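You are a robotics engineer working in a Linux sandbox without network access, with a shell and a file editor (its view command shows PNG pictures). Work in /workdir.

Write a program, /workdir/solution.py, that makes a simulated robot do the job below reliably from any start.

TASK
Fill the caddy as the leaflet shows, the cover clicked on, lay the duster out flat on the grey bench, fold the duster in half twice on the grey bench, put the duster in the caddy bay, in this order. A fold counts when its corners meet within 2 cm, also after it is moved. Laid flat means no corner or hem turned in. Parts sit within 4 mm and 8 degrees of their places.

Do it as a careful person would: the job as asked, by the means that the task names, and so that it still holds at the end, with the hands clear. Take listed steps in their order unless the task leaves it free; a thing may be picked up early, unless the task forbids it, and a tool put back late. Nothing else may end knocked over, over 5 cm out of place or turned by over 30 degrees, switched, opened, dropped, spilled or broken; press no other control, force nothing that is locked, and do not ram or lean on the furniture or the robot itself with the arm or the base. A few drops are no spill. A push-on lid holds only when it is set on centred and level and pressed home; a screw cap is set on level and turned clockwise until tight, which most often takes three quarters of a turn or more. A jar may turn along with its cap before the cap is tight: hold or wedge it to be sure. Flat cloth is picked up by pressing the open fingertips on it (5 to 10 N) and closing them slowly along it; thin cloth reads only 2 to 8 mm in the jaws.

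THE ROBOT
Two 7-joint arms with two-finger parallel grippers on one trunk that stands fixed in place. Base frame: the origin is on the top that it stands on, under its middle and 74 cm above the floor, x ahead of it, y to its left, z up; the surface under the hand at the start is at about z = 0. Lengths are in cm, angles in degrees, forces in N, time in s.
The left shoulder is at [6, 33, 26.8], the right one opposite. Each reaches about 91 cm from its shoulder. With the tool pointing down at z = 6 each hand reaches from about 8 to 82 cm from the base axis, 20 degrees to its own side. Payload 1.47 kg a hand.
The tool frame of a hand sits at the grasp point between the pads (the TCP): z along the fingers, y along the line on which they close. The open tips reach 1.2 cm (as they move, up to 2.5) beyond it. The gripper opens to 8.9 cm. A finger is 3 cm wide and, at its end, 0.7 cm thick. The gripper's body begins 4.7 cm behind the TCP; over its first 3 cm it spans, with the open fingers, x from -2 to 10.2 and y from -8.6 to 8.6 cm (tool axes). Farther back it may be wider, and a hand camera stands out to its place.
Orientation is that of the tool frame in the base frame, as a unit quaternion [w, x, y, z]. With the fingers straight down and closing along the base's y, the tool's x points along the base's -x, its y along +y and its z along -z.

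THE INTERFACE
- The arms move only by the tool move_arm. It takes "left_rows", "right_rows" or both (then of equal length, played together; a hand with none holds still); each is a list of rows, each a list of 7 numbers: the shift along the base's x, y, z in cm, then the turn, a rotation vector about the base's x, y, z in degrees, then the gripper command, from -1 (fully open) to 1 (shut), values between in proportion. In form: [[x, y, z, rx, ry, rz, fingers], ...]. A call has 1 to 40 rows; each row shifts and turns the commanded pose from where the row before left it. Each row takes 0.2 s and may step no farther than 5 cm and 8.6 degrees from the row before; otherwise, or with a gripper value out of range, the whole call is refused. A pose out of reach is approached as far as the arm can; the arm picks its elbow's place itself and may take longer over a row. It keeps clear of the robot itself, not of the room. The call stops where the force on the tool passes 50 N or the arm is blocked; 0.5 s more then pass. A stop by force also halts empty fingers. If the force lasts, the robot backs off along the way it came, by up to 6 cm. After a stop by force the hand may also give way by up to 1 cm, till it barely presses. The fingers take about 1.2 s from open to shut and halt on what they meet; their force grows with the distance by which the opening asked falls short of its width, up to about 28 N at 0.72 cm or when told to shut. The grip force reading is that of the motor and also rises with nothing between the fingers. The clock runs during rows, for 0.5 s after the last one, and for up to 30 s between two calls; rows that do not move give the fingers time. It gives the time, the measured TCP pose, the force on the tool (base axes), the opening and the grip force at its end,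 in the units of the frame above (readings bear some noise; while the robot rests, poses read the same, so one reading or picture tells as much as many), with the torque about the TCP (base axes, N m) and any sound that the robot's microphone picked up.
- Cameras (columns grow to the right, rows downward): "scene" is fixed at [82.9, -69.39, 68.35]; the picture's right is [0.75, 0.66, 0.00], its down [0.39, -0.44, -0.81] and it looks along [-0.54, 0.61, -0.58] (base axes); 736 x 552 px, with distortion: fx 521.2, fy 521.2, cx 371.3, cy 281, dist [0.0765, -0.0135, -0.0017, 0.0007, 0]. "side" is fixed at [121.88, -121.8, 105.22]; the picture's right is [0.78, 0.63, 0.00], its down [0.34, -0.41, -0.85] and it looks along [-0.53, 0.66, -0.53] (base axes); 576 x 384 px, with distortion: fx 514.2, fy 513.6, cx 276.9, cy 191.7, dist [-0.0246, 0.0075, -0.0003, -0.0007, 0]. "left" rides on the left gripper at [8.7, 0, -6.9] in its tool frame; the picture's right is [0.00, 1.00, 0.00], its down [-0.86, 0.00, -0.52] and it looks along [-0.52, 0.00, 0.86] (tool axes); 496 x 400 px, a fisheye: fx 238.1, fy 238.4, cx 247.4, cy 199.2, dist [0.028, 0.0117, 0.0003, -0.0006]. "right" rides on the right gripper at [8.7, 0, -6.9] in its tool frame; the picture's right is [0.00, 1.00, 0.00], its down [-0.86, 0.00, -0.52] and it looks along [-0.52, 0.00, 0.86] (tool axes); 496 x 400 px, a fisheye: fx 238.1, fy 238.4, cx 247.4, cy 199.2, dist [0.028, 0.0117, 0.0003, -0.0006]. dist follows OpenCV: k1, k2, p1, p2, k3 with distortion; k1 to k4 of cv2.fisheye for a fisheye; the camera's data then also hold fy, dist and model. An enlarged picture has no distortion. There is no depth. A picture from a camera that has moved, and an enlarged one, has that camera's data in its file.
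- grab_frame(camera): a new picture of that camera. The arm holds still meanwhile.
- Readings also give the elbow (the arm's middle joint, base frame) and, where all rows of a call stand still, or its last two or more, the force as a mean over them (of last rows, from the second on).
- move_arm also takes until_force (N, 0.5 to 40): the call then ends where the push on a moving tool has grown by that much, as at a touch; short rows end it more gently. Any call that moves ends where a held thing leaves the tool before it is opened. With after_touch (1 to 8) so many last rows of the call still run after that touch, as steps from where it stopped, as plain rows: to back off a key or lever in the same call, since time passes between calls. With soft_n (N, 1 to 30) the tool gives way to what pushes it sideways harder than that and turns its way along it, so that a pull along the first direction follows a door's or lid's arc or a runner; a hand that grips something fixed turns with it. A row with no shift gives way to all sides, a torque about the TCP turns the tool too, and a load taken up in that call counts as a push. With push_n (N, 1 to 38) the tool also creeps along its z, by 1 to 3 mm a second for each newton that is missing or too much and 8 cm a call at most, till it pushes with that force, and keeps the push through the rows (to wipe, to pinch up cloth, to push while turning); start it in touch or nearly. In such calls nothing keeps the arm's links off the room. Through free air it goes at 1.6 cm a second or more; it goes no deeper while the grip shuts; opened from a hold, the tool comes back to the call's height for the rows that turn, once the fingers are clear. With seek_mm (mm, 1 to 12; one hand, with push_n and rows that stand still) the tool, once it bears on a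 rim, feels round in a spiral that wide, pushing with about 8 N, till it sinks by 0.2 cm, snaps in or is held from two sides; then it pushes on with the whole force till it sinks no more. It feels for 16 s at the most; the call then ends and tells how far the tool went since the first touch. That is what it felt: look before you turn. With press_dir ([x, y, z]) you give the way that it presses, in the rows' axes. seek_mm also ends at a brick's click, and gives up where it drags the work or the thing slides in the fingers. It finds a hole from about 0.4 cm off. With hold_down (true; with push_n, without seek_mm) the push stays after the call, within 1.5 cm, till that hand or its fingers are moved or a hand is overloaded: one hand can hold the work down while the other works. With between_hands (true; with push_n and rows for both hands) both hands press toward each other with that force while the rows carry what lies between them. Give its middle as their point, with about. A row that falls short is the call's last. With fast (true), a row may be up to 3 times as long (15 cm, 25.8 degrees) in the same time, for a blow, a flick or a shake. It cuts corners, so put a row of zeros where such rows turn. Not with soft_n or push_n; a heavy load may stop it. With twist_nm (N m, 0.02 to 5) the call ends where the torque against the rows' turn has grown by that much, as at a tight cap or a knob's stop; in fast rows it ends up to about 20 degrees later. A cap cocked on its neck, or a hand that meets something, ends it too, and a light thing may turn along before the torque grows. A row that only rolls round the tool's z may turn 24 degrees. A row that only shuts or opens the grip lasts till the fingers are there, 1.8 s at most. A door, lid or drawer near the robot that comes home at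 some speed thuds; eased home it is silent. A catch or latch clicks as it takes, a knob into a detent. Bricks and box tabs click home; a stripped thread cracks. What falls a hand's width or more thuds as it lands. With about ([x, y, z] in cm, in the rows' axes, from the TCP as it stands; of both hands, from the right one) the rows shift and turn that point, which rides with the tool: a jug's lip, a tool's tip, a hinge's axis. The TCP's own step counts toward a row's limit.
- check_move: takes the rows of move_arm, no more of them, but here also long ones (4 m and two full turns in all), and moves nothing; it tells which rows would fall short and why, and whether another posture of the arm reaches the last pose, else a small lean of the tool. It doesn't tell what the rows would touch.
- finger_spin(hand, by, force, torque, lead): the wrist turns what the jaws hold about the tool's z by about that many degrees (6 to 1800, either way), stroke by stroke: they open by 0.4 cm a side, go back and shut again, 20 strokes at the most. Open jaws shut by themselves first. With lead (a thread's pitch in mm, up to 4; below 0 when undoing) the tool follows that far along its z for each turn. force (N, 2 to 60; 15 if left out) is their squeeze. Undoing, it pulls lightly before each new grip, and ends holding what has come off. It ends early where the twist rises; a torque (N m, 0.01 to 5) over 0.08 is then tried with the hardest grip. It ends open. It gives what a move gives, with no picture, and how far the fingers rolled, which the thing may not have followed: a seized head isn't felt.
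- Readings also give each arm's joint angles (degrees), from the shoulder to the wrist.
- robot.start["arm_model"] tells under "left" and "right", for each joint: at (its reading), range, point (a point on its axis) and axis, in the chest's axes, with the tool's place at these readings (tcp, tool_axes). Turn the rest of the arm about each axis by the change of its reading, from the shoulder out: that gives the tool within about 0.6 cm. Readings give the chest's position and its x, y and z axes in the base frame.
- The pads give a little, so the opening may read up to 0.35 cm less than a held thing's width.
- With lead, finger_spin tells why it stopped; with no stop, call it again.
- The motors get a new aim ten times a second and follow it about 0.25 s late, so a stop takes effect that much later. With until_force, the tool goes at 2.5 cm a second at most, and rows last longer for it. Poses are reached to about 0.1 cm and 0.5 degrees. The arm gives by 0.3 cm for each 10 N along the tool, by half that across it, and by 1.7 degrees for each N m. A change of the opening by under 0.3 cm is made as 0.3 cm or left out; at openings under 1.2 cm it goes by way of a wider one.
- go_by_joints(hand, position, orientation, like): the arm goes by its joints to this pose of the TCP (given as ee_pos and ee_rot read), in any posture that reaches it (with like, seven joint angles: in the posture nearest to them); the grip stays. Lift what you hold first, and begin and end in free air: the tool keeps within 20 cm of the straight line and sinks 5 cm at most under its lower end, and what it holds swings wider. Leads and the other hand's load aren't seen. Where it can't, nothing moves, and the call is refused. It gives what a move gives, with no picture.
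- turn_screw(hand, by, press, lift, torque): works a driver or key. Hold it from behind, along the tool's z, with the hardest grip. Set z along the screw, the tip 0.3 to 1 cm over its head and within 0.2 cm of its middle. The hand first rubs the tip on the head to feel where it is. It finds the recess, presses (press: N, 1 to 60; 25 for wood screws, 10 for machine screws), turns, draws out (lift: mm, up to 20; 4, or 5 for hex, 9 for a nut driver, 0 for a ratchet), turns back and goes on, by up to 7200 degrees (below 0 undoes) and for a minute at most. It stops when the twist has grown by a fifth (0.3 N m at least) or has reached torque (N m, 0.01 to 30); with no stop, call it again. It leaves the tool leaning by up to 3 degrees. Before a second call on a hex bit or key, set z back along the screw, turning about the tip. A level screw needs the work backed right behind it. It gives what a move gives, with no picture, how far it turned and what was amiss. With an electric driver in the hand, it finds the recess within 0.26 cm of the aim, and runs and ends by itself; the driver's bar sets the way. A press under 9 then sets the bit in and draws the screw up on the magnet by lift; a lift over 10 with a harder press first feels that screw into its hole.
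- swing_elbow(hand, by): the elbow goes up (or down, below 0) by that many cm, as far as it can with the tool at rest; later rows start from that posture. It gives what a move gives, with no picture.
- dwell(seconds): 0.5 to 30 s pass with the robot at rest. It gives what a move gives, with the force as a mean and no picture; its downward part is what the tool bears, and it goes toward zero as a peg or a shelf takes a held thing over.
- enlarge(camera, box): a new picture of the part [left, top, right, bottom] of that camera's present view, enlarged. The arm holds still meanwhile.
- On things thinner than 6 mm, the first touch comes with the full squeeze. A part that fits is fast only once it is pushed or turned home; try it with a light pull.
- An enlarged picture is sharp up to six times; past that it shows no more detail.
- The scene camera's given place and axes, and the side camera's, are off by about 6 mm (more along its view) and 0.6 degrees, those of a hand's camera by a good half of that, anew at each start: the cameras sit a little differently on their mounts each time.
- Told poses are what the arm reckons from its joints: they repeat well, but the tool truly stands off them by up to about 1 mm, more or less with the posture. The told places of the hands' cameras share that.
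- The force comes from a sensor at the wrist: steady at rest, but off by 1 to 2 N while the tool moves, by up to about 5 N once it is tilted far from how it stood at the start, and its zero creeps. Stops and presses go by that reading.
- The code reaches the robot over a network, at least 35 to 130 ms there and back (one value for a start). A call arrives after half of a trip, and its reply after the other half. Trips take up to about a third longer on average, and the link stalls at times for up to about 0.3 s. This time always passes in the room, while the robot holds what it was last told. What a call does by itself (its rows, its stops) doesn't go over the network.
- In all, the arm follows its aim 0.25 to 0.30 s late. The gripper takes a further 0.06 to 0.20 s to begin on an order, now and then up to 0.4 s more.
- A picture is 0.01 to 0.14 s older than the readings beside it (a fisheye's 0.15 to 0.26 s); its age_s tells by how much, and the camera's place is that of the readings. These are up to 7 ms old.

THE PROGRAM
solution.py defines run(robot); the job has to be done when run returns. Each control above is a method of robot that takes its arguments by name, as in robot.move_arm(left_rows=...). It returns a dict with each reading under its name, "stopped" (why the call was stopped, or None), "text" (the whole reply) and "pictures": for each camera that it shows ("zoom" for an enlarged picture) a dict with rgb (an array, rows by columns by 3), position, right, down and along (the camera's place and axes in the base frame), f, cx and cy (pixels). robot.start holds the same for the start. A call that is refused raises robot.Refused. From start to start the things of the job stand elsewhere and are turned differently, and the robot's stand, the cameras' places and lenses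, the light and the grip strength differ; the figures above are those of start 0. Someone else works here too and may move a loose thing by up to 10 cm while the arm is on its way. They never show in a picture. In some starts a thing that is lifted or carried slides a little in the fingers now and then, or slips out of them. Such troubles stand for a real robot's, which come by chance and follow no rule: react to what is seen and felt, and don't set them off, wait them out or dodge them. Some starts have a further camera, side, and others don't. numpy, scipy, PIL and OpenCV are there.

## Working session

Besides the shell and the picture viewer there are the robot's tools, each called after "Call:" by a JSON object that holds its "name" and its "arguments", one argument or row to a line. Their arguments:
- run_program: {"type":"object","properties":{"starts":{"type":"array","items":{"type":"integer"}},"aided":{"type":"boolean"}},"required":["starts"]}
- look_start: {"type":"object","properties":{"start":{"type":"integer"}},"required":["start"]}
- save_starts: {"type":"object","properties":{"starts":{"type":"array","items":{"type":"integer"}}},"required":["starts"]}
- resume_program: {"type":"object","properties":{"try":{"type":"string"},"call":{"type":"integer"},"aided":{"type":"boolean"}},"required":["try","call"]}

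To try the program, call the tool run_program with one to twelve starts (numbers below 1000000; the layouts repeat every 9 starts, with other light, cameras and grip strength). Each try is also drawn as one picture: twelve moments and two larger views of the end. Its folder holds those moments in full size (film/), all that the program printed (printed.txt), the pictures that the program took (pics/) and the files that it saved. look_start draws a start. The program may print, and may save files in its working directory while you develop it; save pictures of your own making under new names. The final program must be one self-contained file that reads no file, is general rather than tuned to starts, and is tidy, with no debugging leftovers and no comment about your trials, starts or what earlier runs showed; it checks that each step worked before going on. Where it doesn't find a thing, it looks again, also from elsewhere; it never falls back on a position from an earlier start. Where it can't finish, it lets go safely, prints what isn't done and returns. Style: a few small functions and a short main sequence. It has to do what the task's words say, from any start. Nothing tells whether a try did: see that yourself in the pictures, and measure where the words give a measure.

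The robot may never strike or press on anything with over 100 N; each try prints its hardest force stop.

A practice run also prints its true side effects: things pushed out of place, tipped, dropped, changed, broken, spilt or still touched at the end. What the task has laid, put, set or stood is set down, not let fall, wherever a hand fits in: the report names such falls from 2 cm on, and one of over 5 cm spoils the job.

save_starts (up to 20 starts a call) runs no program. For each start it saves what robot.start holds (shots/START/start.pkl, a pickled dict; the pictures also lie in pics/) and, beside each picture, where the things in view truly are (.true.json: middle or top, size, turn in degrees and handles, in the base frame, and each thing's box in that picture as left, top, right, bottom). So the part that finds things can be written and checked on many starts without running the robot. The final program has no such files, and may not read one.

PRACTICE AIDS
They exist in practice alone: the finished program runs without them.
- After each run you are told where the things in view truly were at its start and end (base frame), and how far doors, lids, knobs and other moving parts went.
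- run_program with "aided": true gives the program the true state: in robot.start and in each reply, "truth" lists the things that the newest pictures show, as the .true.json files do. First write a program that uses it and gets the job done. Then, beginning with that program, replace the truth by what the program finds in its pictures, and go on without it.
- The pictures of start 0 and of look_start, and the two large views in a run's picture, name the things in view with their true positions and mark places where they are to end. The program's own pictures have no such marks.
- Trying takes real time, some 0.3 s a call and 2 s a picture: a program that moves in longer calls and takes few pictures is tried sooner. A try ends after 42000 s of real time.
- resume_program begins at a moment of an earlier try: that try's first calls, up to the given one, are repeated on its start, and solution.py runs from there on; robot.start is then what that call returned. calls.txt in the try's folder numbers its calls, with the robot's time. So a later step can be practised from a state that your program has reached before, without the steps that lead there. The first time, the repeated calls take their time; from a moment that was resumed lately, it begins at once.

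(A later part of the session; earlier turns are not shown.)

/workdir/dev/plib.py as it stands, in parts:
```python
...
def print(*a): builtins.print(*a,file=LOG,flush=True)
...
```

```bash
cd /workdir; ls runs | tail -14; ls -la runs/055_start98 runs/055_start102; cat dev/spy.py dev/cspy.py; nproc; free -g
```

```text
053_start82
054_start82
055_start100
055_start101
055_start102
055_start103
055_start104
055_start93
055_start94
055_start95
055_start96
055_start97
055_start98
055_start99
runs/055_start102:
total 1688
drwxr-xr-x   2 agent agent    4096 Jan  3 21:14 .
drwxr-xr-x 134 agent agent    4096 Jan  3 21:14 ..
-rw-r--r--   1 agent agent   19797 Jan  1  1970 calls.txt
-rw-r--r--   1 agent agent  321942 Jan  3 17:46 events.pkl
-rw-r--r--   1 agent agent 1261671 Jan  1  1970 film.png
-rw-r--r--   1 agent agent   32077 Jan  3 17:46 log.txt
-rw-r--r--   1 agent agent     309 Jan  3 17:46 printed.txt
-rw-r--r--   1 agent agent   70649 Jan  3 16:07 solution.py

runs/055_start98:
total 1168
drwxr-xr-x   2 agent agent    4096 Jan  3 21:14 .
drwxr-xr-x 134 agent agent    4096 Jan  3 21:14 ..
-rw-r--r--   1 agent agent   17271 Jan  1  1970 calls.txt
-rw-r--r--   1 agent agent 1060336 Jan  1  1970 film.png
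-rw-r--r--   1 agent agent   27924 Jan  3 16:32 log.txt
-rw-r--r--   1 agent agent     554 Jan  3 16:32 printed.txt
-rw-r--r--   1 agent agent   70649 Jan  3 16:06 solution.py

# ---- dev spy
import builtins, pickle, time
np.set_printoptions(precision=2,suppress=True,linewidth=200)
_LOG=open('log.txt','w'); _RIG=[]; _VIEWS=[]
def note(*a): builtins.print('[%.0f #%d]'%(_RIG[0].now['t'],_N[0]) if _RIG else '',*a,file=_LOG,flush=True)
def print(*a): note('PRINT',*a); builtins.print(*a)
_N=[0]
def _wrap(owner,name,show):
    f=owner[name] if isinstance(owner,dict) else getattr(owner,name)
    def g(*a,**k):
        r=f(*a,**k); show(r,*a,**k); return r
    if isinstance(owner,dict): owner[name]=g
    else: setattr(owner,name,g)
class _Robot:
    def __init__(s,r): s._r=r; s.start=r.start; s.Refused=r.Refused
    def __getattr__(s,n):
        def f(**k):
            _N[0]+=1
            try: x=getattr(s._r,n)(**k)
            except s.Refused as e: note('REFUSED',n,{a:np.round(b,1).tolist() if a!='hand' else b for a,b in k.items() if 'rows' not in a},str(e)[:100]); raise
            s.last=x
            ex=[l[:160] for l in x['text'].split('\n') if not l.startswith(('t:','left_','right_','chest','hardest','head pan','stops so','stopped','left joints','right joints'))] if n in('move_arm','go_by_joints') else []
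            if n in('move_arm','go_by_joints') and (x['stopped'] or ex or len([a for a in k if 'rows' not in a]) and n=='move_arm'):
                note(' ',n,{a:b for a,b in k.items() if 'rows' not in a and n=='move_arm'},*[f"{h[0]} {np.array(x[h+'_ee_pos'])} F{np.array(x[h+'_force']).round(1)} w{x[h+'_grip_width']}" for h in HANDS if h+'_rows' in k or k.get('hand')==h],(x['stopped'] or '')[:60],*ex)
            return x
        return f
_wrap(Rig,'__init__',lambda r,s,*a:_RIG.append(s))
_IN=[0]
_find=find
def find(views,name,*a):
    _IN[0]=1; r=_find(views,name,*a); _IN[0]=0
    note('find',name,r[0] and r[0][0],r[0] and 'yaw %.0f up %.2f'%(bearing(r[0][1][:,0]),r[0][1][2,2]),'%.2f'%r[1]); return r
_wrap(globals(),'fit',lambda r,views,pieces,pose,*a:_IN[0] or note('fit',len(views),[n for n in SHAPES if SHAPES[n] is pieces or SEATED[n] is pieces],r[0][0]-pose[0],'%.2f'%r[1]))
_wrap(Eyes,'shoot',lambda v,s,h,*a:_VIEWS.append(dict(n=_N[0],hand=h,pic=v.picture,fix=v.fix.copy(),truth=s.rig.robot.last.get('truth'),poses=dict(s.poses))))
_wrap(Rig,'choose',lambda r,s,*a,**k:r and len(next(iter(r[1].values())))>1 and note('chose %.2f'%r[0],list(r[1]),'room',s.margins([r[1]],*a[1:],**k)))
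_run=run
def run(robot):
    t0=time.time()
    try: _run(_Robot(robot))
    finally:
        note('END real %.0f'%(time.time()-t0)); pickle.dump(_VIEWS,open('views.pkl','wb'))

# ---- dev cloth spy
_P={}
def _truth():
    for t in _RIG[0].robot.last.get('truth') or []:
        if t['name']=='duster': return t
def _rel(t):
    c=np.array(t['own_corners']); D=np.linalg.norm(c[:,None,:2]-c[:,:2],axis=2)
    return 'open %.2f top %.1f '%(t['lies_open'],t['top_z'])+str(c.round(1).tolist()).replace(' ','')+' d '+str(np.sort(D[np.triu_indices(4,1)]).round(1))
def _saw(r,eyes):
    t=_truth(); _VIEWS[-1]['outline']=r[0]
    note('SEE',t and _rel(t))
_wrap(globals(),'see_duster',_saw)
_wrap(globals(),'box_of',lambda r,*a:note('BOX',str(r[0][:,:2].round(1).tolist()).replace(' ',''),'stray %.1f'%r[1]))
for _n in ('spread','fold','shelve'): _wrap(globals(),_n,lambda r,*a,n=_n:note('DID',n))
def _who(p):
    t=_truth()
    if not t: return '?'
    d=np.linalg.norm(np.array(t['own_corners'])*(1,1,0)-p,axis=1); return 'c%d:%.1f'%(d.argmin(),d.min())
_wrap(globals(),'hem_ends',lambda G,rig,outline:note('TIPS',*['%.1f %s'%(s,_who(p)) for s,p,_ in tips_of(outline)]))
_wrap(globals(),'spreads',lambda o,rig,sq,tips:note('TRY',*[_who(t[1]) for t in tips],len(o)))
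_EV=[]
def _ev(kind,**k): _EV.append(dict(kind=kind,n=_N[0],par={a:globals()[a] for a in _P.get('names',())},**k)); pickle.dump(_EV,open('events.pkl','wb'))
_pinch=pinch
def pinch(rig,stroke,layers):
    t=_truth()
    try: _pinch(rig,stroke,layers)
    finally: _ev('pinch',layers=layers,stroke=stroke,truth=t,w={h:rig.width(h) for h in stroke},pose={h:rig.pose(h) for h in stroke})
_wrap(globals(),'see_duster',lambda r,eyes:_ev('see',outline=r[0],truth=_truth()))
_wrap(globals(),'creasing',lambda r,*a:note('CREASE %.3f'%r))
for _n in ('fold','shelve'): _wrap(globals(),_n,lambda r,*a:_ev('lay',r=r,stroke=[e for e in _EV if e['kind']=='pinch'][-1]['stroke']))
def resume_from(path):
    def fill(rig,eyes):
        D=pickle.load(open(path,'rb'))
        for v in D: eyes.fix[v['hand']][:]=v['fix']
        for n,p in D[-1]['poses'].items(): eyes.note(n,p)
        return True
    globals()['fill_caddy']=fill
2
               total        used        free      shared  buff/cache   available
Mem:               3           0           3           0           0           3
Swap:              0           0           0
```

```bash
cd /workdir; python3 dev/ev4.py '055*' 2>&1 | head -80; cat dev/ev4.py
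```

```text
055_start100 F1 L 1.1 1.9 R -0.7 1.1 top 2.8
   F2 -0.6, 1.1,0.9| -0.0, 0.6,1.3| -0.6, 0.5,2.1| max 1.2 ['right'] [0.84] tilt 0
   CA -0.8, 0.9,1.5| -0.1, 0.3,2.0| -0.7, 0.1,2.7| max 1.2 ['left'] [2.16] lead u1 v0 tilt 0 top 4.7
   CA -0.8, 0.8,1.5| -0.3, 0.2,2.2| -0.6,-0.0,2.8| max 1.1 ['left'] [2.08] lead u1 v-0 tilt 0 top 4.6
055_start101 F1 L -0.1 1.5 R -0.5 0.4 top 2.9
   F2 -0.6, 0.5,1.0| -0.1, 0.0,1.5| -0.1,-0.1,2.3| max 0.8 ['left'] [1.18] tilt 0
   CA  0.2, 0.2,1.5|  1.3,-0.1,1.7|  3.2,-0.7,3.6| max 3.3 ['left'] [2.43] lead u1 v-0 tilt 0 top 6.3
055_start102 F1 L -0.1 1.5 R -1.0 0.3 top 2.8
   F2 -0.9, 0.2,0.9| -0.0,-0.1,1.6| -1.0,-7.8,4.6| max 8.0 ['left'] [0.99] tilt 0
055_start102 F1 L -0.5 0.8 R -0.6 0.6 top 1.8
055_start103 F1 L 0.5 1.8 R -1.0 1.3 top 2.5
   F2 -0.9, 1.4,0.7| -0.5, 2.2,1.0| -0.6, 1.4,2.0| max 2.2 ['right'] [1.03] tilt 0
   CA -1.0, 1.3,1.3|  0.1, 1.7,1.5|  0.1, 0.9,2.4| max 1.7 ['left'] [1.99] lead u1 v0 tilt 0 top 4.4
   CA -1.0, 1.3,1.3|  0.7, 1.5,1.5|  0.9, 0.6,2.5| max 2.0 ['left'] [2.04] lead u1 v-0 tilt 0 top 4.1
055_start104 F1 L 0.2 1.8 R 1.2 0.1 top 2.5
   F2  1.2, 0.1,0.8|  0.7, 0.4,1.4|  1.5,-0.9,2.0| max 1.7 ['right'] [0.84] tilt 0
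   CA  0.6, 0.6,1.5|  0.7, 0.4,2.1|  1.1,-1.0,2.8| max 1.6 ['left'] [2.04] lead u1 v-0 tilt 0 top 4.7
   CA  0.6, 0.4,1.5|  0.9, 0.2,2.0|  1.9,-1.3,2.9| max 2.3 ['left'] [2.0] lead u1 v-0 tilt 0 top 4.3
055_start93 F1 L -3.3 0.4 R -2.6 -0.3 top 3.0
   F2 -2.7,-0.4,0.8| -3.4,-0.5,3.0| -0.2,-1.3,3.5| max 3.4 ['left'] [0.92] tilt -12
   CA -1.9,-0.5,1.3| -2.8,-0.3,3.3| -0.0,-1.6,2.6| max 3.1 ['left'] [2.27] lead u1 v-0 tilt 0 top 4.5
   CA -1.1,-0.8,1.3| -1.2,-0.8,3.7|  1.2,-2.2,2.2| max 2.8 ['left'] [2.16] lead u1 v-0 tilt 0 top 5.3
055_start94 F1 L 0.9 1.2 R 0.7 0.4 top 2.4
   F2  0.6, 0.4,0.9|  0.6, 0.3,1.4| -0.1, 0.1,2.3| max 0.8 ['right'] [0.96] tilt 0
   CA  0.7, 0.6,1.5|  1.1, 0.1,2.2|  0.6,-0.1,2.8| max 1.1 ['left'] [2.05] lead u1 v-0 tilt 0 top 4.7
   CA  1.4, 0.5,1.4|  1.9, 0.1,2.2|  1.6,-0.2,2.8| max 1.9 ['left'] [2.21] lead u1 v-0 tilt 0 top 4.0
055_start95 F1 L -0.3 2.7 R -2.8 1.1 top 2.3
   F2 -2.7, 1.0,0.9| -1.4, 0.1,1.0| -0.3, 0.2,1.6| max 2.9 ['right'] [0.76] tilt 0
   CA -2.4, 0.0,1.4| -1.5,-1.3,1.4| -0.7,-0.8,1.6| max 2.4 ['left'] [2.12] lead u1 v0 tilt 0 top 4.2
   CA -2.5, 0.1,1.7| -1.5,-1.2,1.5| -0.7,-0.9,1.7| max 2.5 ['left'] [2.08] lead u1 v0 tilt 0 top 5.3
055_start96 F1 L -0.0 1.5 R -0.5 0.5 top 2.7
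   F2 -0.5, 0.4,1.3| -0.4,-0.5,1.8| -0.1,-0.6,2.4| max 1.1 ['right'] [1.01] tilt 0
   CA -0.6, 0.4,1.7| -0.2,-0.9,2.2|  0.7,-1.1,3.0| max 2.0 ['left'] [2.04] lead u1 v-0 tilt 0 top 4.3
   CA  0.4,-0.1,1.3|  0.8,-1.3,1.3|  3.7,-2.1,1.4| max 4.2 ['left'] [2.16] lead u1 v-0 tilt 0 top 5.9
055_start97 F1 L 1.4 1.9 R 0.6 0.4 top 2.5
   F2  0.5, 0.5,0.8|  0.6, 0.4,1.4| -0.3, 0.2,2.2| max 0.9 ['right'] [0.84] tilt 0
   CA  0.0, 0.8,1.6| -0.1, 0.5,2.4| -0.9, 0.1,2.8| max 1.1 ['left'] [1.96] lead u1 v-0 tilt 0 top 4.6
   CA  0.3, 0.8,1.4|  0.4, 0.5,2.4| -0.2, 0.0,3.0| max 0.9 ['left'] [1.99] lead u1 v-0 tilt 0 top 4.7
055_start99 F1 L -0.8 1.4 R -0.6 0.3 top 2.7
   F2 -0.6, 0.3,1.0| -1.1, 0.6,1.5| -0.1, 0.1,2.1| max 1.3 ['right'] [0.83] tilt 0
   CA  4.3, 0.9,1.0|  3.9, 0.9,2.2|  4.5, 0.4,2.1| max 4.5 ['left'] [2.08] lead u1 v-0 tilt 0 top 5.8
# layer offsets (u: from spine 1, v: from spine 2; z) relative to bottom corner, after fold 2 and after the carry
import sys,glob,pickle,numpy as np
np.set_printoptions(precision=1,suppress=True,linewidth=200)
def tl(w): return np.sqrt(5.5**2-(w/2-.9)**2)-3
def tips(w): return w[0]+tl(w[2])*w[1][:,2]
un=lambda v:v/np.linalg.norm(v)
def show(c,order,u,v):
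    r=np.c_[(c-c[order[0]])@u,(c-c[order[0]])@v,c[:,2]][order]
    D=np.linalg.norm(c[:,None,:2]-c[:,:2],axis=2).max()
    return ' '.join('%4.1f,%4.1f,%3.1f|'%tuple(x) for x in r[1:])+' max %.1f'%D
for d in sorted(sum((glob.glob('runs/'+g) for g in sys.argv[1:]),[])):
    try: E=pickle.load(open(d+'/events.pkl','rb'))
    except Exception: continue
    order=None
    for i,e in enumerate(E):
        if e['kind']!='lay': continue
        p=[x for x in E[:i] if x['kind']=='pinch'][-1]; s=e['stroke']
        see=next((x for x in E[i:] if x['kind']=='see'),None)
        if not see or not see['truth']: continue
        c=np.array(see['truth']['own_corners']); c0=np.array(p['truth']['own_corners']); path=next(iter(s.values()))
        if len(s)==2 and p['layers']==1 and see['truth']['lies_open']<.6 and p['truth']['lies_open']>.9:
            L,R=tips(s['left'][2]),tips(s['right'][2])
            top=[np.linalg.norm(c0[:,:2]-q[:2],axis=1).argmin() for q in (L,R)]
            bot=[min(set(range(4))-set(top),key=lambda k:np.linalg.norm(c[k]-c[t])) for t in top]
            left=un((c[bot[0]]-c[bot[1]])*(1,1,0)); u=np.cross(left,[0,0,1.]); v=-left
            order=[bot[1],top[1],top[0],bot[0]]
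            print(d[5:],*e['par'].values(),'F1 L %.1f %.1f R %.1f %.1f'%tuple(x for k in (0,1) for x in ((c[top[k]]-c[bot[k]])@u,(c[top[k]]-c[bot[k]])@v)),'top',see['truth']['top_z'],*([] if not e.get('mid') else ['%.1f'%((np.array(e['mid']['own_corners'])[top[k]]-np.array(e['mid']['own_corners'])[bot[k]])@u) for k in (0,1)]))
        elif order and p['layers']==2: print('   F2',show(c,order,u,v),list(s),list(p['w'].values()),'tilt %.0f'%np.degrees(np.arcsin(path[0][1][:,2]@u)))
        elif order and p['layers']==4:
            pp=next(iter(p["stroke"].values())); a0=un((tips(pp[1])-tips(pp[0]))*(1,1,0)); a1=e['r']@a0
            an=np.arctan2(a1[1],a1[0])-np.arctan2(a0[1],a0[0]); Rz=np.array([[np.cos(an),-np.sin(an),0],[np.sin(an),np.cos(an),0],[0,0,1]])
            print('   CA',show(c,order,Rz@u,Rz@v),list(s),list(p['w'].values()),'lead u%.0f v%.0f'%(a0@u,a0@v),'tilt %.0f'%np.degrees(np.arccos(-path[0][1][2,2]+-1e-9)),'top',see['truth']['top_z']); u,v=Rz@u,Rz@v
```

```bash
cd /workdir; python3 -c "
import pickle
E=pickle.load(open('runs/055_start100/events.pkl','rb'))
for e in E:
    if e['kind']=='see': print(e['n'],e['truth'])
"; cat runs/055_start100/printed.txt; ls runs/*/views.pkl | wc -l; ls runs/*/views.pkl | tail -20; du -sh runs
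```

```text
211 {'name': 'duster', 'centre': [27.4, 2.8, 2.0], 'corners': [[37.2, 7.1, 1.2], [26.1, 14.9, 0.6], [16.4, 1.2, 0.3], [23.9, -6.8, 0.7]], 'top_z': 6.4, 'own_corners': [[36.1, 7.5, 0.3], [35.7, -2.5, 0.4], [17.6, -3.1, 0.3], [26.1, 14.9, 0.6]], 'lies_open': 0.29}
252 {'name': 'duster', 'centre': [41.5, 3.8, 0.6], 'corners': [[54.4, 16.0, 1.0], [30.3, 20.3, 0.3], [25.9, -9.0, 0.4], [53.5, -8.5, 0.5]], 'top_z': 3.1, 'own_corners': [[30.3, 20.3, 0.3], [52.0, 17.0, 0.3], [54.4, -7.4, 0.1], [25.9, -9.0, 0.4]], 'lies_open': 0.82}
291 {'name': 'duster', 'centre': [34.3, 2.9, 0.3], 'corners': [[48.9, -11.9, 0.3], [48.9, 17.8, 0.3], [19.2, 17.5, 0.3], [19.4, -11.5, 0.4]], 'top_z': 0.9, 'own_corners': [[19.2, 17.5, 0.3], [48.9, 17.8, 0.3], [48.9, -11.9, 0.3], [19.4, -11.5, 0.4]], 'lies_open': 1.0}
333 {'name': 'duster', 'centre': [41.0, 2.6, 0.8], 'corners': [[48.6, -12.2, 0.9], [47.1, 18.3, 0.4], [33.8, 17.4, 0.7], [34.4, -12.5, 0.9]], 'top_z': 2.8, 'own_corners': [[47.1, 18.3, 0.4], [48.3, 16.5, 1.1], [48.6, -12.2, 0.9], [49.2, -11.1, 0.3]], 'lies_open': 0.52}
362 {'name': 'duster', 'centre': [41.4, -5.0, 1.2], 'corners': [[49.1, -11.6, 1.3], [48.0, 2.9, 1.8], [33.4, 1.9, 1.2], [34.2, -12.2, 0.3]], 'top_z': 4.1, 'own_corners': [[48.5, -11.5, 2.1], [49.1, -11.6, 1.3], [48.6, -12.1, 0.9], [49.1, -11.0, 0.3]], 'lies_open': 0.27}
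388 {'name': 'duster', 'centre': [37.2, 39.3, 1.9], 'corners': [[45.2, 32.4, 2.0], [44.2, 46.4, 0.9], [29.8, 45.9, 2.0], [30.8, 31.4, 2.0]], 'top_z': 4.7, 'own_corners': [[30.4, 45.7, 2.7], [29.8, 45.9, 2.0], [30.5, 46.5, 1.5], [29.7, 45.6, 1.1]], 'lies_open': 0.26}
414 {'name': 'duster', 'centre': [35.9, 39.6, 1.9], 'corners': [[43.1, 46.0, 3.8], [28.9, 46.8, 1.2], [28.7, 32.4, 1.9], [43.1, 32.0, 1.9]], 'top_z': 4.6, 'own_corners': [[29.5, 46.7, 2.8], [29.2, 47.0, 2.2], [29.8, 47.5, 1.5], [28.9, 46.8, 1.2]], 'lies_open': 0.25}
23
runs/036_start19/views.pkl
runs/036_start20/views.pkl
runs/036_start21/views.pkl
runs/036_start22/views.pkl
runs/036_start23/views.pkl
runs/036_start24/views.pkl
runs/036_start25/views.pkl
runs/036_start26/views.pkl
runs/037_start27/views.pkl
runs/037_start29/views.pkl
runs/037_start30/views.pkl
runs/039_start31/views.pkl
runs/039_start32/views.pkl
runs/040_start32/views.pkl
runs/040_start47/views.pkl
runs/047_start32/views.pkl
runs/051_start82/views.pkl
runs/052_start82/views.pkl
runs/053_start82/views.pkl
runs/054_start82/views.pkl
663M	runs
```

```bash
cd /workdir; grep -v "^\[[0-9]* #[0-9]*\]   " runs/055_start98/log.txt | grep -v "fit " | cut -c1-170 | sed -n 1,90p
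```

```text
[26 #17] find caddy [37.4  45.16 -0.  ] yaw 90 up 1.00 0.55
[26 #17] find board [ 35.45 -16.96   0.  ] yaw 84 up 1.00 0.55
[73 #40] REFUSED go_by_joints {'hand': 'left', 'position': [27.8, -21.4, 30.9], 'orientation': [0.1, -0.3, 1.0, 0.0], 'like': [72.2, 24.4, 0.0, 71.5, -9.8, 86.3, -77.0]} 
[79 #44] find board [ 35.55 -16.84   0.  ] yaw 84 up 1.00 0.73
[91 #50] REFUSED go_by_joints {'hand': 'left', 'position': [27.9, -21.3, 30.9], 'orientation': [0.1, -0.3, 1.0, 0.0], 'like': [72.0, 24.2, 0.0, 71.8, -9.8, 86.1, -77.1]} 
[102 #54] find bottle [ 30.02 -21.24   0.93] yaw -128 up 1.00 0.68
[102 #54] find cover [ 39.88 -23.31   0.79] yaw 66 up 1.00 0.97
[102 #54] find black marker [31.32 -9.28  1.28] yaw 119 up 1.00 0.68
[102 #54] find orange marker [ 30.76 -14.78   1.35] yaw 104 up 1.00 0.74
[102 #54] find eraser [ 40.94 -13.32   0.81] yaw 84 up 1.00 0.69
[102 #54] chose 5.96 ['right'] room [2.38]
[102 #54] chose 5.96 ['right'] room [2.38]
[132 #64] PRINT Setback (placing the bottle): it slipped out of the fingers
[167 #80] find bottle [30.9  27.52  1.91] yaw 106 up -0.00 0.80
[167 #80] find cover [34.42 18.27 -0.8 ] yaw -136 up 0.93 0.82
[167 #80] find black marker [39.34 17.56  1.73] yaw 167 up 0.00 0.49
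[167 #80] find orange marker [40.18 28.85  1.11] yaw 96 up 0.00 0.34
[167 #80] find eraser None None 0.00
[167 #80] chose 7.13 ['left'] room [1.61]
[167 #80] chose 6.82 ['left'] room [1.61]
[213 #101] chose 4.47 ['right'] room [2.72]
[213 #101] chose 4.47 ['right'] room [2.72]
[226 #107] PRINT Setback (placing the cover): the cover has moved
[256 #122] find cover [29.54 20.23 -1.31] yaw -67 up 1.00 0.46
[256 #122] find black marker [30.97 29.87  9.28] yaw 2 up 0.00 0.36
[256 #122] find orange marker None None 0.00
[256 #122] find eraser None None 0.00
[266 #128] find cover [27.48  8.83  4.19] yaw 149 up 0.97 0.50
[266 #128] find black marker [38.31 40.57  2.08] yaw -116 up 0.52 0.48
[266 #128] find orange marker None None 0.00
[266 #128] find eraser None None 0.00
[277 #135] REFUSED go_by_joints {'hand': 'left', 'position': [27.9, -21.3, 30.9], 'orientation': [0.1, -0.3, 1.0, 0.0], 'like': [72.0, 24.2, 0.0, 71.8, -9.8, 86.1, -77.1]
[283 #139] find cover [ 39.83 -23.33   0.76] yaw 58 up 1.00 0.97
[283 #139] find black marker [31.27 -9.26  1.13] yaw 133 up 1.00 0.70
[283 #139] find orange marker [ 30.7  -14.78   1.25] yaw 103 up 1.00 0.66
[283 #139] find eraser [ 40.9  -13.34   0.76] yaw -96 up 1.00 0.68
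[283 #139] chose 4.53 ['right'] room [2.83]
[283 #139] chose 4.59 ['right'] room [2.83]
[302 #149] PRINT Setback (placing the cover): it slipped out of the fingers
[334 #164] find cover [ 42.97 -24.99  -1.16] yaw 108 up 1.00 0.60
[334 #164] find black marker [31.33 -9.33  1.23] yaw 103 up 1.00 0.75
[334 #164] find orange marker [ 30.74 -14.84   1.28] yaw -91 up 1.00 0.74
[334 #164] find eraser [ 40.95 -13.34   0.78] yaw 84 up 1.00 0.64
[356 #173] find cover [ 42.56 -24.29  -0.9 ] yaw -68 up 1.00 0.57
[356 #173] find black marker [31.35 -9.31  1.22] yaw 7 up 1.00 0.72
[356 #173] find orange marker [ 30.72 -14.82   1.32] yaw 179 up 1.00 0.68
[356 #173] find eraser [ 40.9  -13.4    0.79] yaw -96 up 1.00 0.80
[370 #180] find cover [ 42.94 -24.98  -1.11] yaw -77 up 1.00 0.59
[370 #180] find black marker [31.3  -9.29  1.18] yaw 157 up 1.00 0.64
[370 #180] find orange marker [ 30.68 -14.79   1.23] yaw 0 up 1.00 0.60
[370 #180] find eraser [ 40.91 -13.41   0.75] yaw -96 up 1.00 0.74
[385 #186] find cover [30.31 31.86 -0.74] yaw 170 up 1.00 0.64
[385 #186] find black marker [34.93 43.27  3.63] yaw 107 up -0.00 0.48
[385 #186] find orange marker [44.34 40.26  0.79] yaw 16 up -0.00 0.37
[385 #186] find eraser [36.95 35.6   2.28] yaw -88 up -0.22 0.31
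[406 #195] find cover [ 42.85 -24.6   -1.29] yaw -77 up 1.00 0.58
[406 #195] find black marker [31.34 -9.25  1.15] yaw -140 up 1.00 0.79
[406 #195] find orange marker [ 30.73 -14.79   1.22] yaw -152 up 1.00 0.69
[406 #195] find eraser [ 40.93 -13.33   0.73] yaw -97 up 1.00 0.66
[420 #202] find cover [ 42.74 -22.67  -0.12] yaw -76 up 0.93 0.60
[420 #202] find black marker [31.35 -9.31  1.  ] yaw -153 up 1.00 0.60
[420 #202] find orange marker [ 30.73 -14.81   1.38] yaw 146 up 1.00 0.75
[420 #202] find eraser [ 40.93 -13.36   0.79] yaw 84 up 1.00 0.74
[431 #208] find cover [ 42.78 -23.91   0.05] yaw -82 up 1.00 0.69
[431 #208] find black marker [31.31 -9.3   1.22] yaw 39 up 1.00 0.78
[431 #208] find orange marker [ 30.73 -14.81   1.27] yaw -104 up 1.00 0.79
[431 #208] find eraser [ 40.92 -13.36   0.86] yaw -96 up 1.00 0.64
[446 #214] find cover [27.45 36.54  0.63] yaw -85 up 1.00 0.55
[446 #214] find black marker [30.86 38.7   5.4 ] yaw -7 up 0.00 0.43
[446 #214] find orange marker [27.96 42.03  2.75] yaw 146 up -0.00 0.43
[446 #214] find eraser None None 0.00
[463 #222] find cover [ 42.6  -24.01  -0.29] yaw 115 up 1.00 0.63
[463 #222] find black marker [31.33 -9.33  1.27] yaw -50 up 1.00 0.76
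[463 #222] find orange marker [ 30.71 -14.8    1.29] yaw -36 up 1.00 0.77
[463 #222] find eraser [ 40.9  -13.33   0.82] yaw 84 up 1.00 0.72
[479 #228] find cover [23.92  9.34 -1.14] yaw -40 up 0.94 0.62
[479 #228] find black marker [31.29 -9.3   1.11] yaw 26 up 1.00 0.59
[479 #228] find orange marker [ 30.69 -14.86   1.23] yaw -110 up 1.00 0.66
[479 #228] find eraser [ 40.93 -13.46   0.7 ] yaw 84 up 1.00 0.81
[501 #235] find cover [ 42.72 -24.    -0.27] yaw 103 up 1.00 0.72
[501 #235] find black marker None None 0.00
[501 #235] find orange marker None None 0.00
[501 #235] find eraser [ 39.21 -13.18   2.59] yaw 83 up 0.31 0.69
[516 #242] find cover [ 11.06 -28.46  -2.07] yaw -54 up 0.92 0.75
[516 #242] find black marker [40.96 -5.51 10.09] yaw 37 up -0.00 0.70
[516 #242] find orange marker [ 30.69 -14.77   1.47] yaw 179 up 1.00 0.72
[516 #242] find eraser None None 0.00
[525 #246] find cover [44.53 -6.09 -3.59] yaw -7 up 1.00 0.32
[525 #246] find black marker [32.89 -7.81 -0.01] yaw 171 up -0.00 0.43
[525 #246] find orange marker None None 0.00
```

```bash
cd /workdir; grep -n "" runs/055_start98/log.txt | sed -n '/#101\]/,/#150\]/p' | grep -v "find " | cut -c1-220 | head -50; sed -n 140,155p runs/055_start98/calls.txt | cut -c1-200; python3 -c "
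import json,glob
for f in sorted(glob.glob('shots/0/pics/*.true.json'))[:1]+sorted(glob.glob('shots/0/*.true.json'))[:1]:
    for t in json.load(open(f)) if isinstance(json.load(open(f)),list) else json.load(open(f)).get('things',[]): print(t)
"; ls shots/0 shots/0/*
```

```text
33:[213 #101] fit 2 ['caddy'] [-0.03  0.06 -0.  ] 0.66
34:[213 #101] fit 2 ['bottle'] [ 0.04 -0.    0.  ] 0.65
35:[213 #101] chose 4.47 ['right'] room [2.72]
36:[213 #101] chose 4.47 ['right'] room [2.72]
37:[226 #107] fit 1 ['cover'] [0.08 0.84 0.  ] 0.22
38:[226 #107] PRINT Setback (placing the cover): the cover has moved
39:[239 #114] fit 2 ['caddy'] [-0.02 -0.03 -0.  ] 0.72
40:[239 #114] fit 2 ['cover'] [0.31 0.33 0.54] 0.44
49:[277 #135] REFUSED go_by_joints {'hand': 'left', 'position': [27.9, -21.3, 30.9], 'orientation': [0.1, -0.3, 1.0, 0.0], 'like': [72.0, 24.2, 0.0, 71.8, -9.8, 86.1, -77.1]} it found no way there; nothing moved
54:[283 #139] chose 4.53 ['right'] room [2.83]
55:[283 #139] chose 4.59 ['right'] room [2.83]
56:[291 #142] fit 1 ['cover'] [-0.02  0.    0.  ] 0.86
57:[293 #144] fit 1 ['cover'] [-0.02  0.01  0.  ] 0.79
58:[293 #145]   move_arm {'until_force': 5} r [ 39.93 -23.41   3.88] F[-1.   0.6  0.5] w4.59 
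59:[301 #149]   move_arm {} r [ 39.68 -15.55  18.14] F[-0.8  0.4  0.4] w0.0 stopped in row 4 (right hand): the held thing left the tool; heard: thud
60:[302 #149] PRINT Setback (placing the cover): it slipped out of the fingers
61:[313 #155] fit 2 ['caddy'] [ 0.07  0.05 -0.  ] 0.73
62:[313 #155] fit 2 ['cover'] [ 0.21 -0.48  0.01] 0.26
151:[665 #309] REFUSED go_by_joints {'hand': 'right', 'position': [22.4, 32.4, 30.9], 'orientation': [-0.0, 0.9, -0.5, -0.1], 'like': [73.3, 39.4, 0.0, 49.9, 7.3, 83.9, 133.0]} it found no way there; nothing moved
156:[676 #315] chose 5.53 ['right'] room [3.92]
157:[676 #315] chose 5.06 ['right'] room [3.92]
158:[691 #322] fit 1 ['cover'] [-0.23  0.5   0.  ] 0.99
159:[692 #324] fit 1 ['cover'] [-0.22  0.56 -0.  ] 0.69
160:[692 #325]   move_arm {'until_force': 5} r [31.05 35.3  10.22] F[-0.8 -0.1 -0.3] w4.65 
161:[697 #326] PRINT Setback (placing the cover): the cover is not in the fingers
162:[697 #327]   move_arm {'until_force': 4} r [31.04 35.33 10.26] F[-0.7  0.2  0. ] w3.64 stopped in row 3 (right hand): the force on the tool changed
163:[716 #336] fit 2 ['caddy'] [ 0.01 -0.09 -0.  ] 0.73
164:[716 #336] fit 2 ['cover'] [0.6  0.28 0.92] 0.48
173:[738 #346] REFUSED go_by_joints {'hand': 'left', 'position': [27.9, -21.3, 30.9], 'orientation': [0.1, -0.3, 1.0, 0.0], 'like': [72.0, 24.2, 0.0, 71.8, -9.8, 86.1, -77.1]} it found no way there; nothing moved
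202:[847 #395] REFUSED go_by_joints {'hand': 'right', 'position': [22.4, 32.4, 30.9], 'orientation': [-0.0, 0.9, -0.5, -0.1], 'like': [73.3, 39.4, 0.0, 49.9, 7.3, 83.9, 133.0]} it found no way there; nothing moved
203:[866 #403] REFUSED go_by_joints {'hand': 'right', 'position': [22.4, 32.4, 30.9], 'orientation': [-0.0, 0.9, -0.5, -0.1], 'like': [73.3, 39.4, 0.0, 49.9, 7.3, 83.9, 133.0]} it found no way there; nothing moved
208:[875 #408] PRINT Setback (placing the cover): no safe way to take the cover
209:[888 #413] fit 2 ['caddy'] [ 0.02  0.02 -0.  ] 0.80
210:[888 #413] fit 2 ['cover'] [-0.03  0.5  -0.08] 0.30
251:[1017 #468] REFUSED go_by_joints {'hand': 'right', 'position': [19.1, 19.4, 32.2], 'orientation': [-0.1, 0.3, 1.0, 0.0], 'like': [71.8, 10.0, 0.0, 90.2, 10.0, 77.9, -80.1]} it found no way there; nothing moved
304:[1203 #544] PRINT Setback (placing the cover): the cover is not to be found
305:[1215 #549] fit 2 ['caddy'] [-0.04 -0.   -0.  ] 0.66
306:[1215 #549] fit 2 ['cover'] [0.52 0.09 0.62] 0.39
395:[1526 #691] REFUSED go_by_joints {'hand': 'right', 'position': [22.4, 32.4, 30.9], 'orientation': [-0.0, 0.9, -0.5, -0.1], 'like': [73.3, 39.4, 0.0, 49.9, 7.3, 83.9, 133.0]} it found no way there; nothing moved
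400:[1533 #695] PRINT Setback (placing the cover): the cover is not to be found
401:[1543 #699] fit 2 ['caddy'] [ 0.01  0.03 -0.  ] 0.73
402:[1543 #699] fit 2 ['cover'] [-0.14 -0.07 -0.04] 0.40
411:[1570 #709] chose 5.34 ['right'] room [2.94]
412:[1570 #709] chose 5.68 ['left'] room [2.68]
413:[1584 #715] fit 1 ['cover'] [-0.24  0.21 -0.  ] 0.90
414:[1585 #717] fit 1 ['cover'] [ 0.35 -0.17 -0.  ] 0.86
415:[1585 #718]   move_arm {'until_force': 5} l [31.08 35.27 10.51] F[ 1.1  0.4 -0.2] w4.59 
416:[1590 #719] PRINT Setback (placing the cover): the cover is not in the fingers
417:[1590 #720]   move_arm {'until_force': 4} l [31.18 35.3  10.54] F[1.  0.5 0.3] w3.75 stopped in row 2 (left hand): the force on the tool changed 
418:[1604 #727] fit 2 ['caddy'] [-0.05  0.03 -0.  ] 0.66
140 293.2 s move_arm
141 293.4 s enlarge
142 296.5 s move_arm
143 298.0 s move_arm
144 299.2 s move_arm
145 300.7 s move_arm
146 302.0 s move_arm
147 303.7 s go_by_joints
148 306.1 s go_by_joints
149 309.9 s go_by_joints
150 310.0 s enlarge
151 312.8 s go_by_joints
152 312.9 s enlarge
153 315.1 s go_by_joints
154 318.6 s go_by_joints
155 321.1 s go_by_joints
{'name': 'pump bottle', 'centre': [33.5, -36.5, 6.6], 'size': [3.8, 3.8, 11.4], 'yaw': 111.0, 'tilt': 0, 'foot_top_z': [0.9, 12.3], 'box': [-30, 88, -9, 119]}
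{'name': 'slim black marker', 'centre': [29.2, -25.3, 6.9], 'size': [1.4, 1.4, 11.2], 'yaw': 111.0, 'tilt': 0, 'foot_top_z': [1.3, 12.5], 'box': [-23, 57, 3, 83]}
{'name': 'slim orange marker', 'centre': [31.2, -30.4, 6.9], 'size': [1.4, 1.4, 11.2], 'yaw': 111.0, 'tilt': 0, 'foot_top_z': [1.3, 12.5], 'box': [-26, 81, -13, 97]}
{'name': 'red eraser', 'centre': [39.7, -24.6, 2.5], 'size': [7.0, 3.6, 3.2], 'yaw': 111.0, 'tilt': 0, 'foot_top_z': [0.9, 4.1], 'box': [-3, 103, 42, 151]}
{'name': 'pump cover', 'centre': [43.2, -33.9, 2.6], 'size': [2.9, 2.9, 3.4], 'yaw': 111.0, 'tilt': 0, 'foot_top_z': [0.9, 4.3], 'box': [-16, 140, 8, 164]}
{'name': 'duster', 'centre': [27.4, 2.8, 2.0], 'corners': [[37.2, 7.1, 1.2], [26.1, 14.9, 0.6], [16.4, 1.2, 0.3], [23.9, -6.8, 0.7]], 'top_z': 6.4, 'own_corners': [[36.1, 7.5, 0.3], [35.7, -2.5, 0.4], [17.6, -3.1, 0.3], [26.1, 14.9, 0.6]], 'lies_open': 0.29, 'box': [56, -77, 258, 104]}
{'name': 'grey bench', 'top': [12.6, -2.0, 0.0], 'size': [138.0, 80.0], 'yaw': -90.0}
{'name': 'caddy bay', 'top': [37.6, 39.0, 0.6], 'size': [18.8, 18.8], 'yaw': 90.0}
{'name': 'cleaning caddy', 'centre': [37.6, 35.0, 2.0], 'size': [28.0, 20.0, 4.0], 'yaw': 90.0, 'tilt': 0, 'foot_top_z': [0.0, 4.0], 'box': [287, 1, 503, 174]}
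{'name': 'small parts board', 'centre': [36.4, -30.1, 1.9], 'size': [20.0, 20.0, 3.7], 'yaw': 111.0, 'tilt': 0, 'foot_top_z': [0.0, 3.7], 'box': [-37, -1, 91, 181]}
shots/0/start.pkl

shots/0:
pics
start.pkl

shots/0/pics:
000_left.json
000_left.png
000_left.true.json
000_right.json
000_right.png
000_right.true.json
000_scene.json
000_scene.png
000_scene.true.json
000_side.json
000_side.png
000_side.true.json
```

View /workdir/runs/055_start98/film.png

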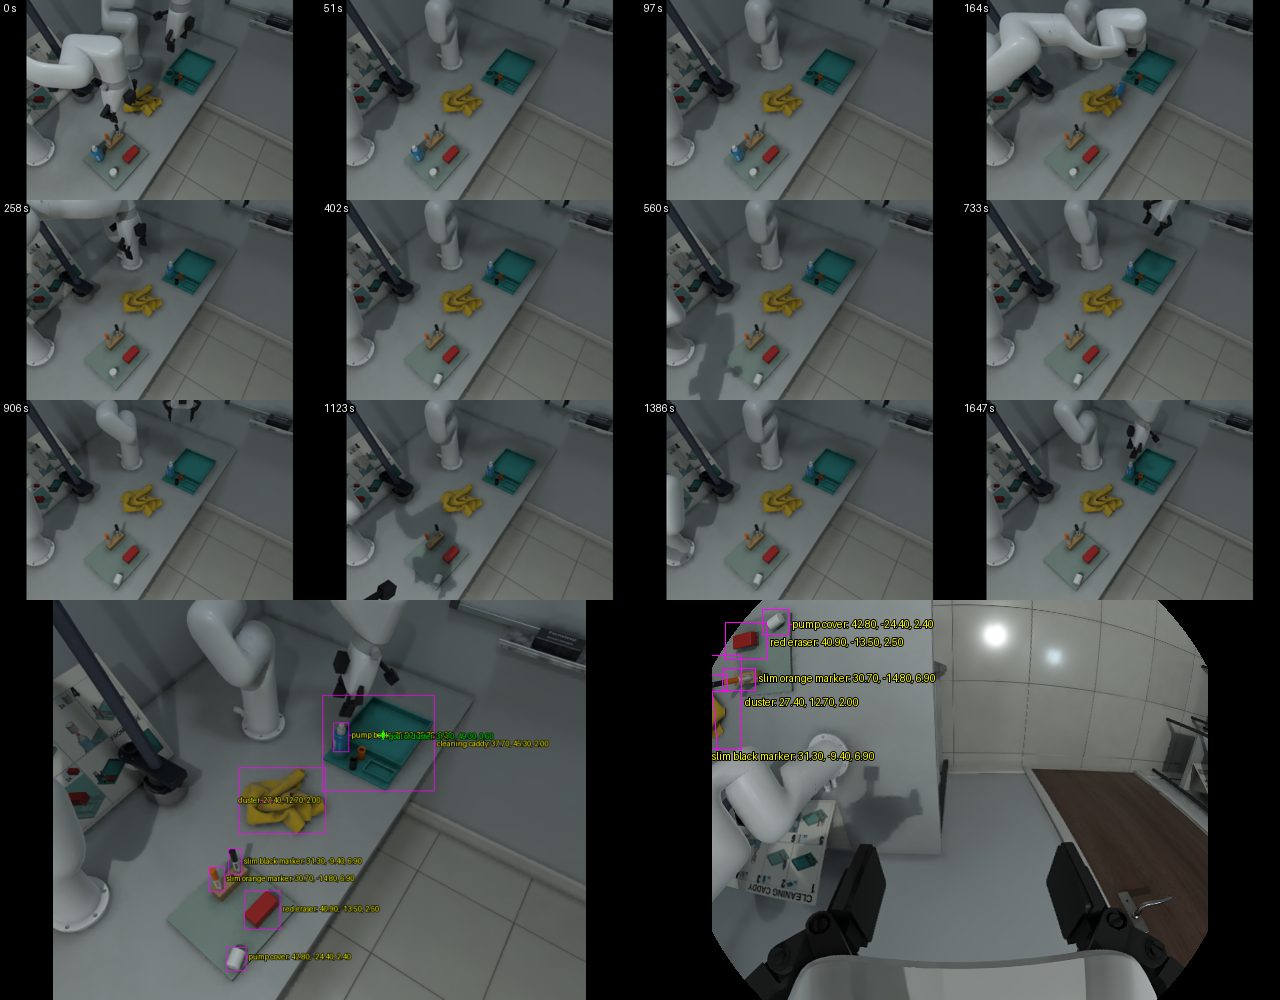

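```bash
cd /workdir; cat > dev/ev6.py <<'E'
# fold 1: where bottom and top corners landed relative to the planned hem
import sys,glob,pickle,numpy as np
np.set_printoptions(precision=1,suppress=True,linewidth=200)
def tl(w): return np.sqrt(5.5**2-(w/2-.9)**2)-3
def tips(w): return w[0]+tl(w[2])*w[1][:,2]
for d in sorted(sum((glob.glob('runs/'+g) for g in sys.argv[1:]),[])):
    try: E=pickle.load(open(d+'/events.pkl','rb'))
    except Exception: continue
    for i,e in enumerate(E):
        if e['kind']!='lay' or len(e['stroke'])!=2: continue
        p=[x for x in E[:i] if x['kind']=='pinch'][-1]; s=e['stroke']
        see=next((x for x in E[i:] if x['kind']=='see'),None)
        if not see or not see['truth']: continue
        c=np.array(see['truth']['own_corners']); c0=np.array(p['truth']['own_corners'])
        u=np.array(e['r']); 
        if u.shape!=(3,): continue
        v=np.cross(u,[0,0,1.])
        top=[np.linalg.norm(c0[:,:2]-tips(s[h][2])[:2],axis=1).argmin() for h in ('left','right')]
        bot=[min(set(range(4))-set(top),key=lambda k:np.linalg.norm(c[k]-c[t])) for t in top]
        o=see['outline']; out=''
        for k,h in enumerate(('left','right')):
            hem=tips(s[h][5])-3*-u; hem[2]=0; hem=hem+v*1.7*(2*k-1)
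            ax=s[h][-1][1]; ax0=s[h][0][1]
            out+=' | %s bot %4.1f %4.1f top %4.1f %4.1f z%.1f w%.2f cam%+d t%3.0f/%3.0f'%(h[0],(c[bot[k]]-hem)@u,(c[bot[k]]-hem)@v,(c[top[k]]-hem)@u,(c[top[k]]-hem)@v,c[top[k]][2],p['w'][h],np.sign(ax[:,0]@v),np.degrees(np.arcsin(ax0[:,2]@v)),np.degrees(np.arcsin(ax[:,2]@v)))
        print(d[14:].ljust(3),'a%3.0f'%np.degrees(np.arctan2(u[1],u[0])),out,'spine %.1f'%(np.percentile((o-hem)@u,10)))
E
python3 dev/ev6.py '055*'; python3 dev/ev6.py '050*' | head -30
```

```text
100 a -0  | l bot -0.7 -0.5 top  0.5  1.3 z1.1 w0.48 cam+1 t  0/-12 | r bot  1.4 -0.7 top  0.8  0.4 z0.9 w0.53 cam+1 t  0/  0 spine -14.1
101 a-60  | l bot  1.1 -0.0 top  1.0  1.4 z1.1 w0.91 cam+1 t  0/  0 | r bot  1.3 -0.4 top  0.8 -0.0 z1.1 w0.49 cam+1 t  0/  0 spine -13.8
102 a-46  | l bot  1.9  0.1 top  1.8  1.5 z1.4 w0.44 cam+1 t-24/-24 | r bot  2.1  0.0 top  1.1  0.3 z1.0 w0.44 cam-1 t  0/  0 spine -13.2
102 a-46  | l bot  2.0  0.1 top  1.5  0.8 z1.5 w0.47 cam+1 t-24/-24 | r bot  1.7 -0.2 top  1.2  0.4 z1.2 w0.60 cam-1 t  0/  0 spine -13.1
103 a -1  | l bot  0.1 -0.5 top  0.8  1.3 z1.3 w0.60 cam-1 t  0/-12 | r bot  1.6 -0.4 top  0.7  0.9 z0.7 w0.55 cam+1 t  0/ 12 spine -13.6
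104 a  0  | l bot  0.6  0.1 top  0.7  1.9 z1.3 w0.44 cam+1 t  0/  0 | r bot -0.9  0.2 top  0.3  0.4 z0.9 w0.60 cam+1 t  0/  0 spine -14.3
93  a-52  | l bot  0.9  0.7 top -2.4  1.2 z0.9 w0.45 cam+1 t-24/-12 | r bot  2.1 -0.4 top -0.5 -0.6 z0.9 w0.45 cam-1 t  0/  0 spine -13.5
94  a -1  | l bot  0.0 -0.4 top  0.9  0.8 z1.2 w0.49 cam+1 t  0/-12 | r bot  1.4 -0.5 top  2.1 -0.1 z0.9 w0.43 cam+1 t  0/ 12 spine -13.5
95  a  0  | l bot  0.7 -1.1 top  0.5  1.6 z1.4 w0.61 cam-1 t  0/  0 | r bot  1.5 -1.1 top -1.3  0.1 z0.8 w0.44 cam-1 t  0/  0 spine -13.9
96  a -1  | l bot  0.4 -0.2 top  0.4  1.3 z0.9 w0.45 cam+1 t  0/  0 | r bot  1.3 -0.3 top  0.8  0.2 z1.3 w0.48 cam-1 t  0/  0 spine -14.3
97  a -0  | l bot -0.8 -0.4 top  0.7  1.5 z0.9 w0.47 cam-1 t  0/-12 | r bot  0.0 -0.3 top  0.6  0.1 z0.8 w0.44 cam-1 t  0/  0 spine -14.2
99  a -0  | l bot  1.5  0.2 top  0.7  1.6 z1.2 w0.45 cam-1 t  0/  0 | r bot  1.1 -0.1 top  0.5  0.2 z1.4 w0.61 cam-1 t  0/  0 spine -13.7Traceback (most recent call last):
  File "/workdir/dev/ev6.py", line 15, in <module>
    u=np.array(e['r']);
               ~^^^^^
KeyError: 'r'
```

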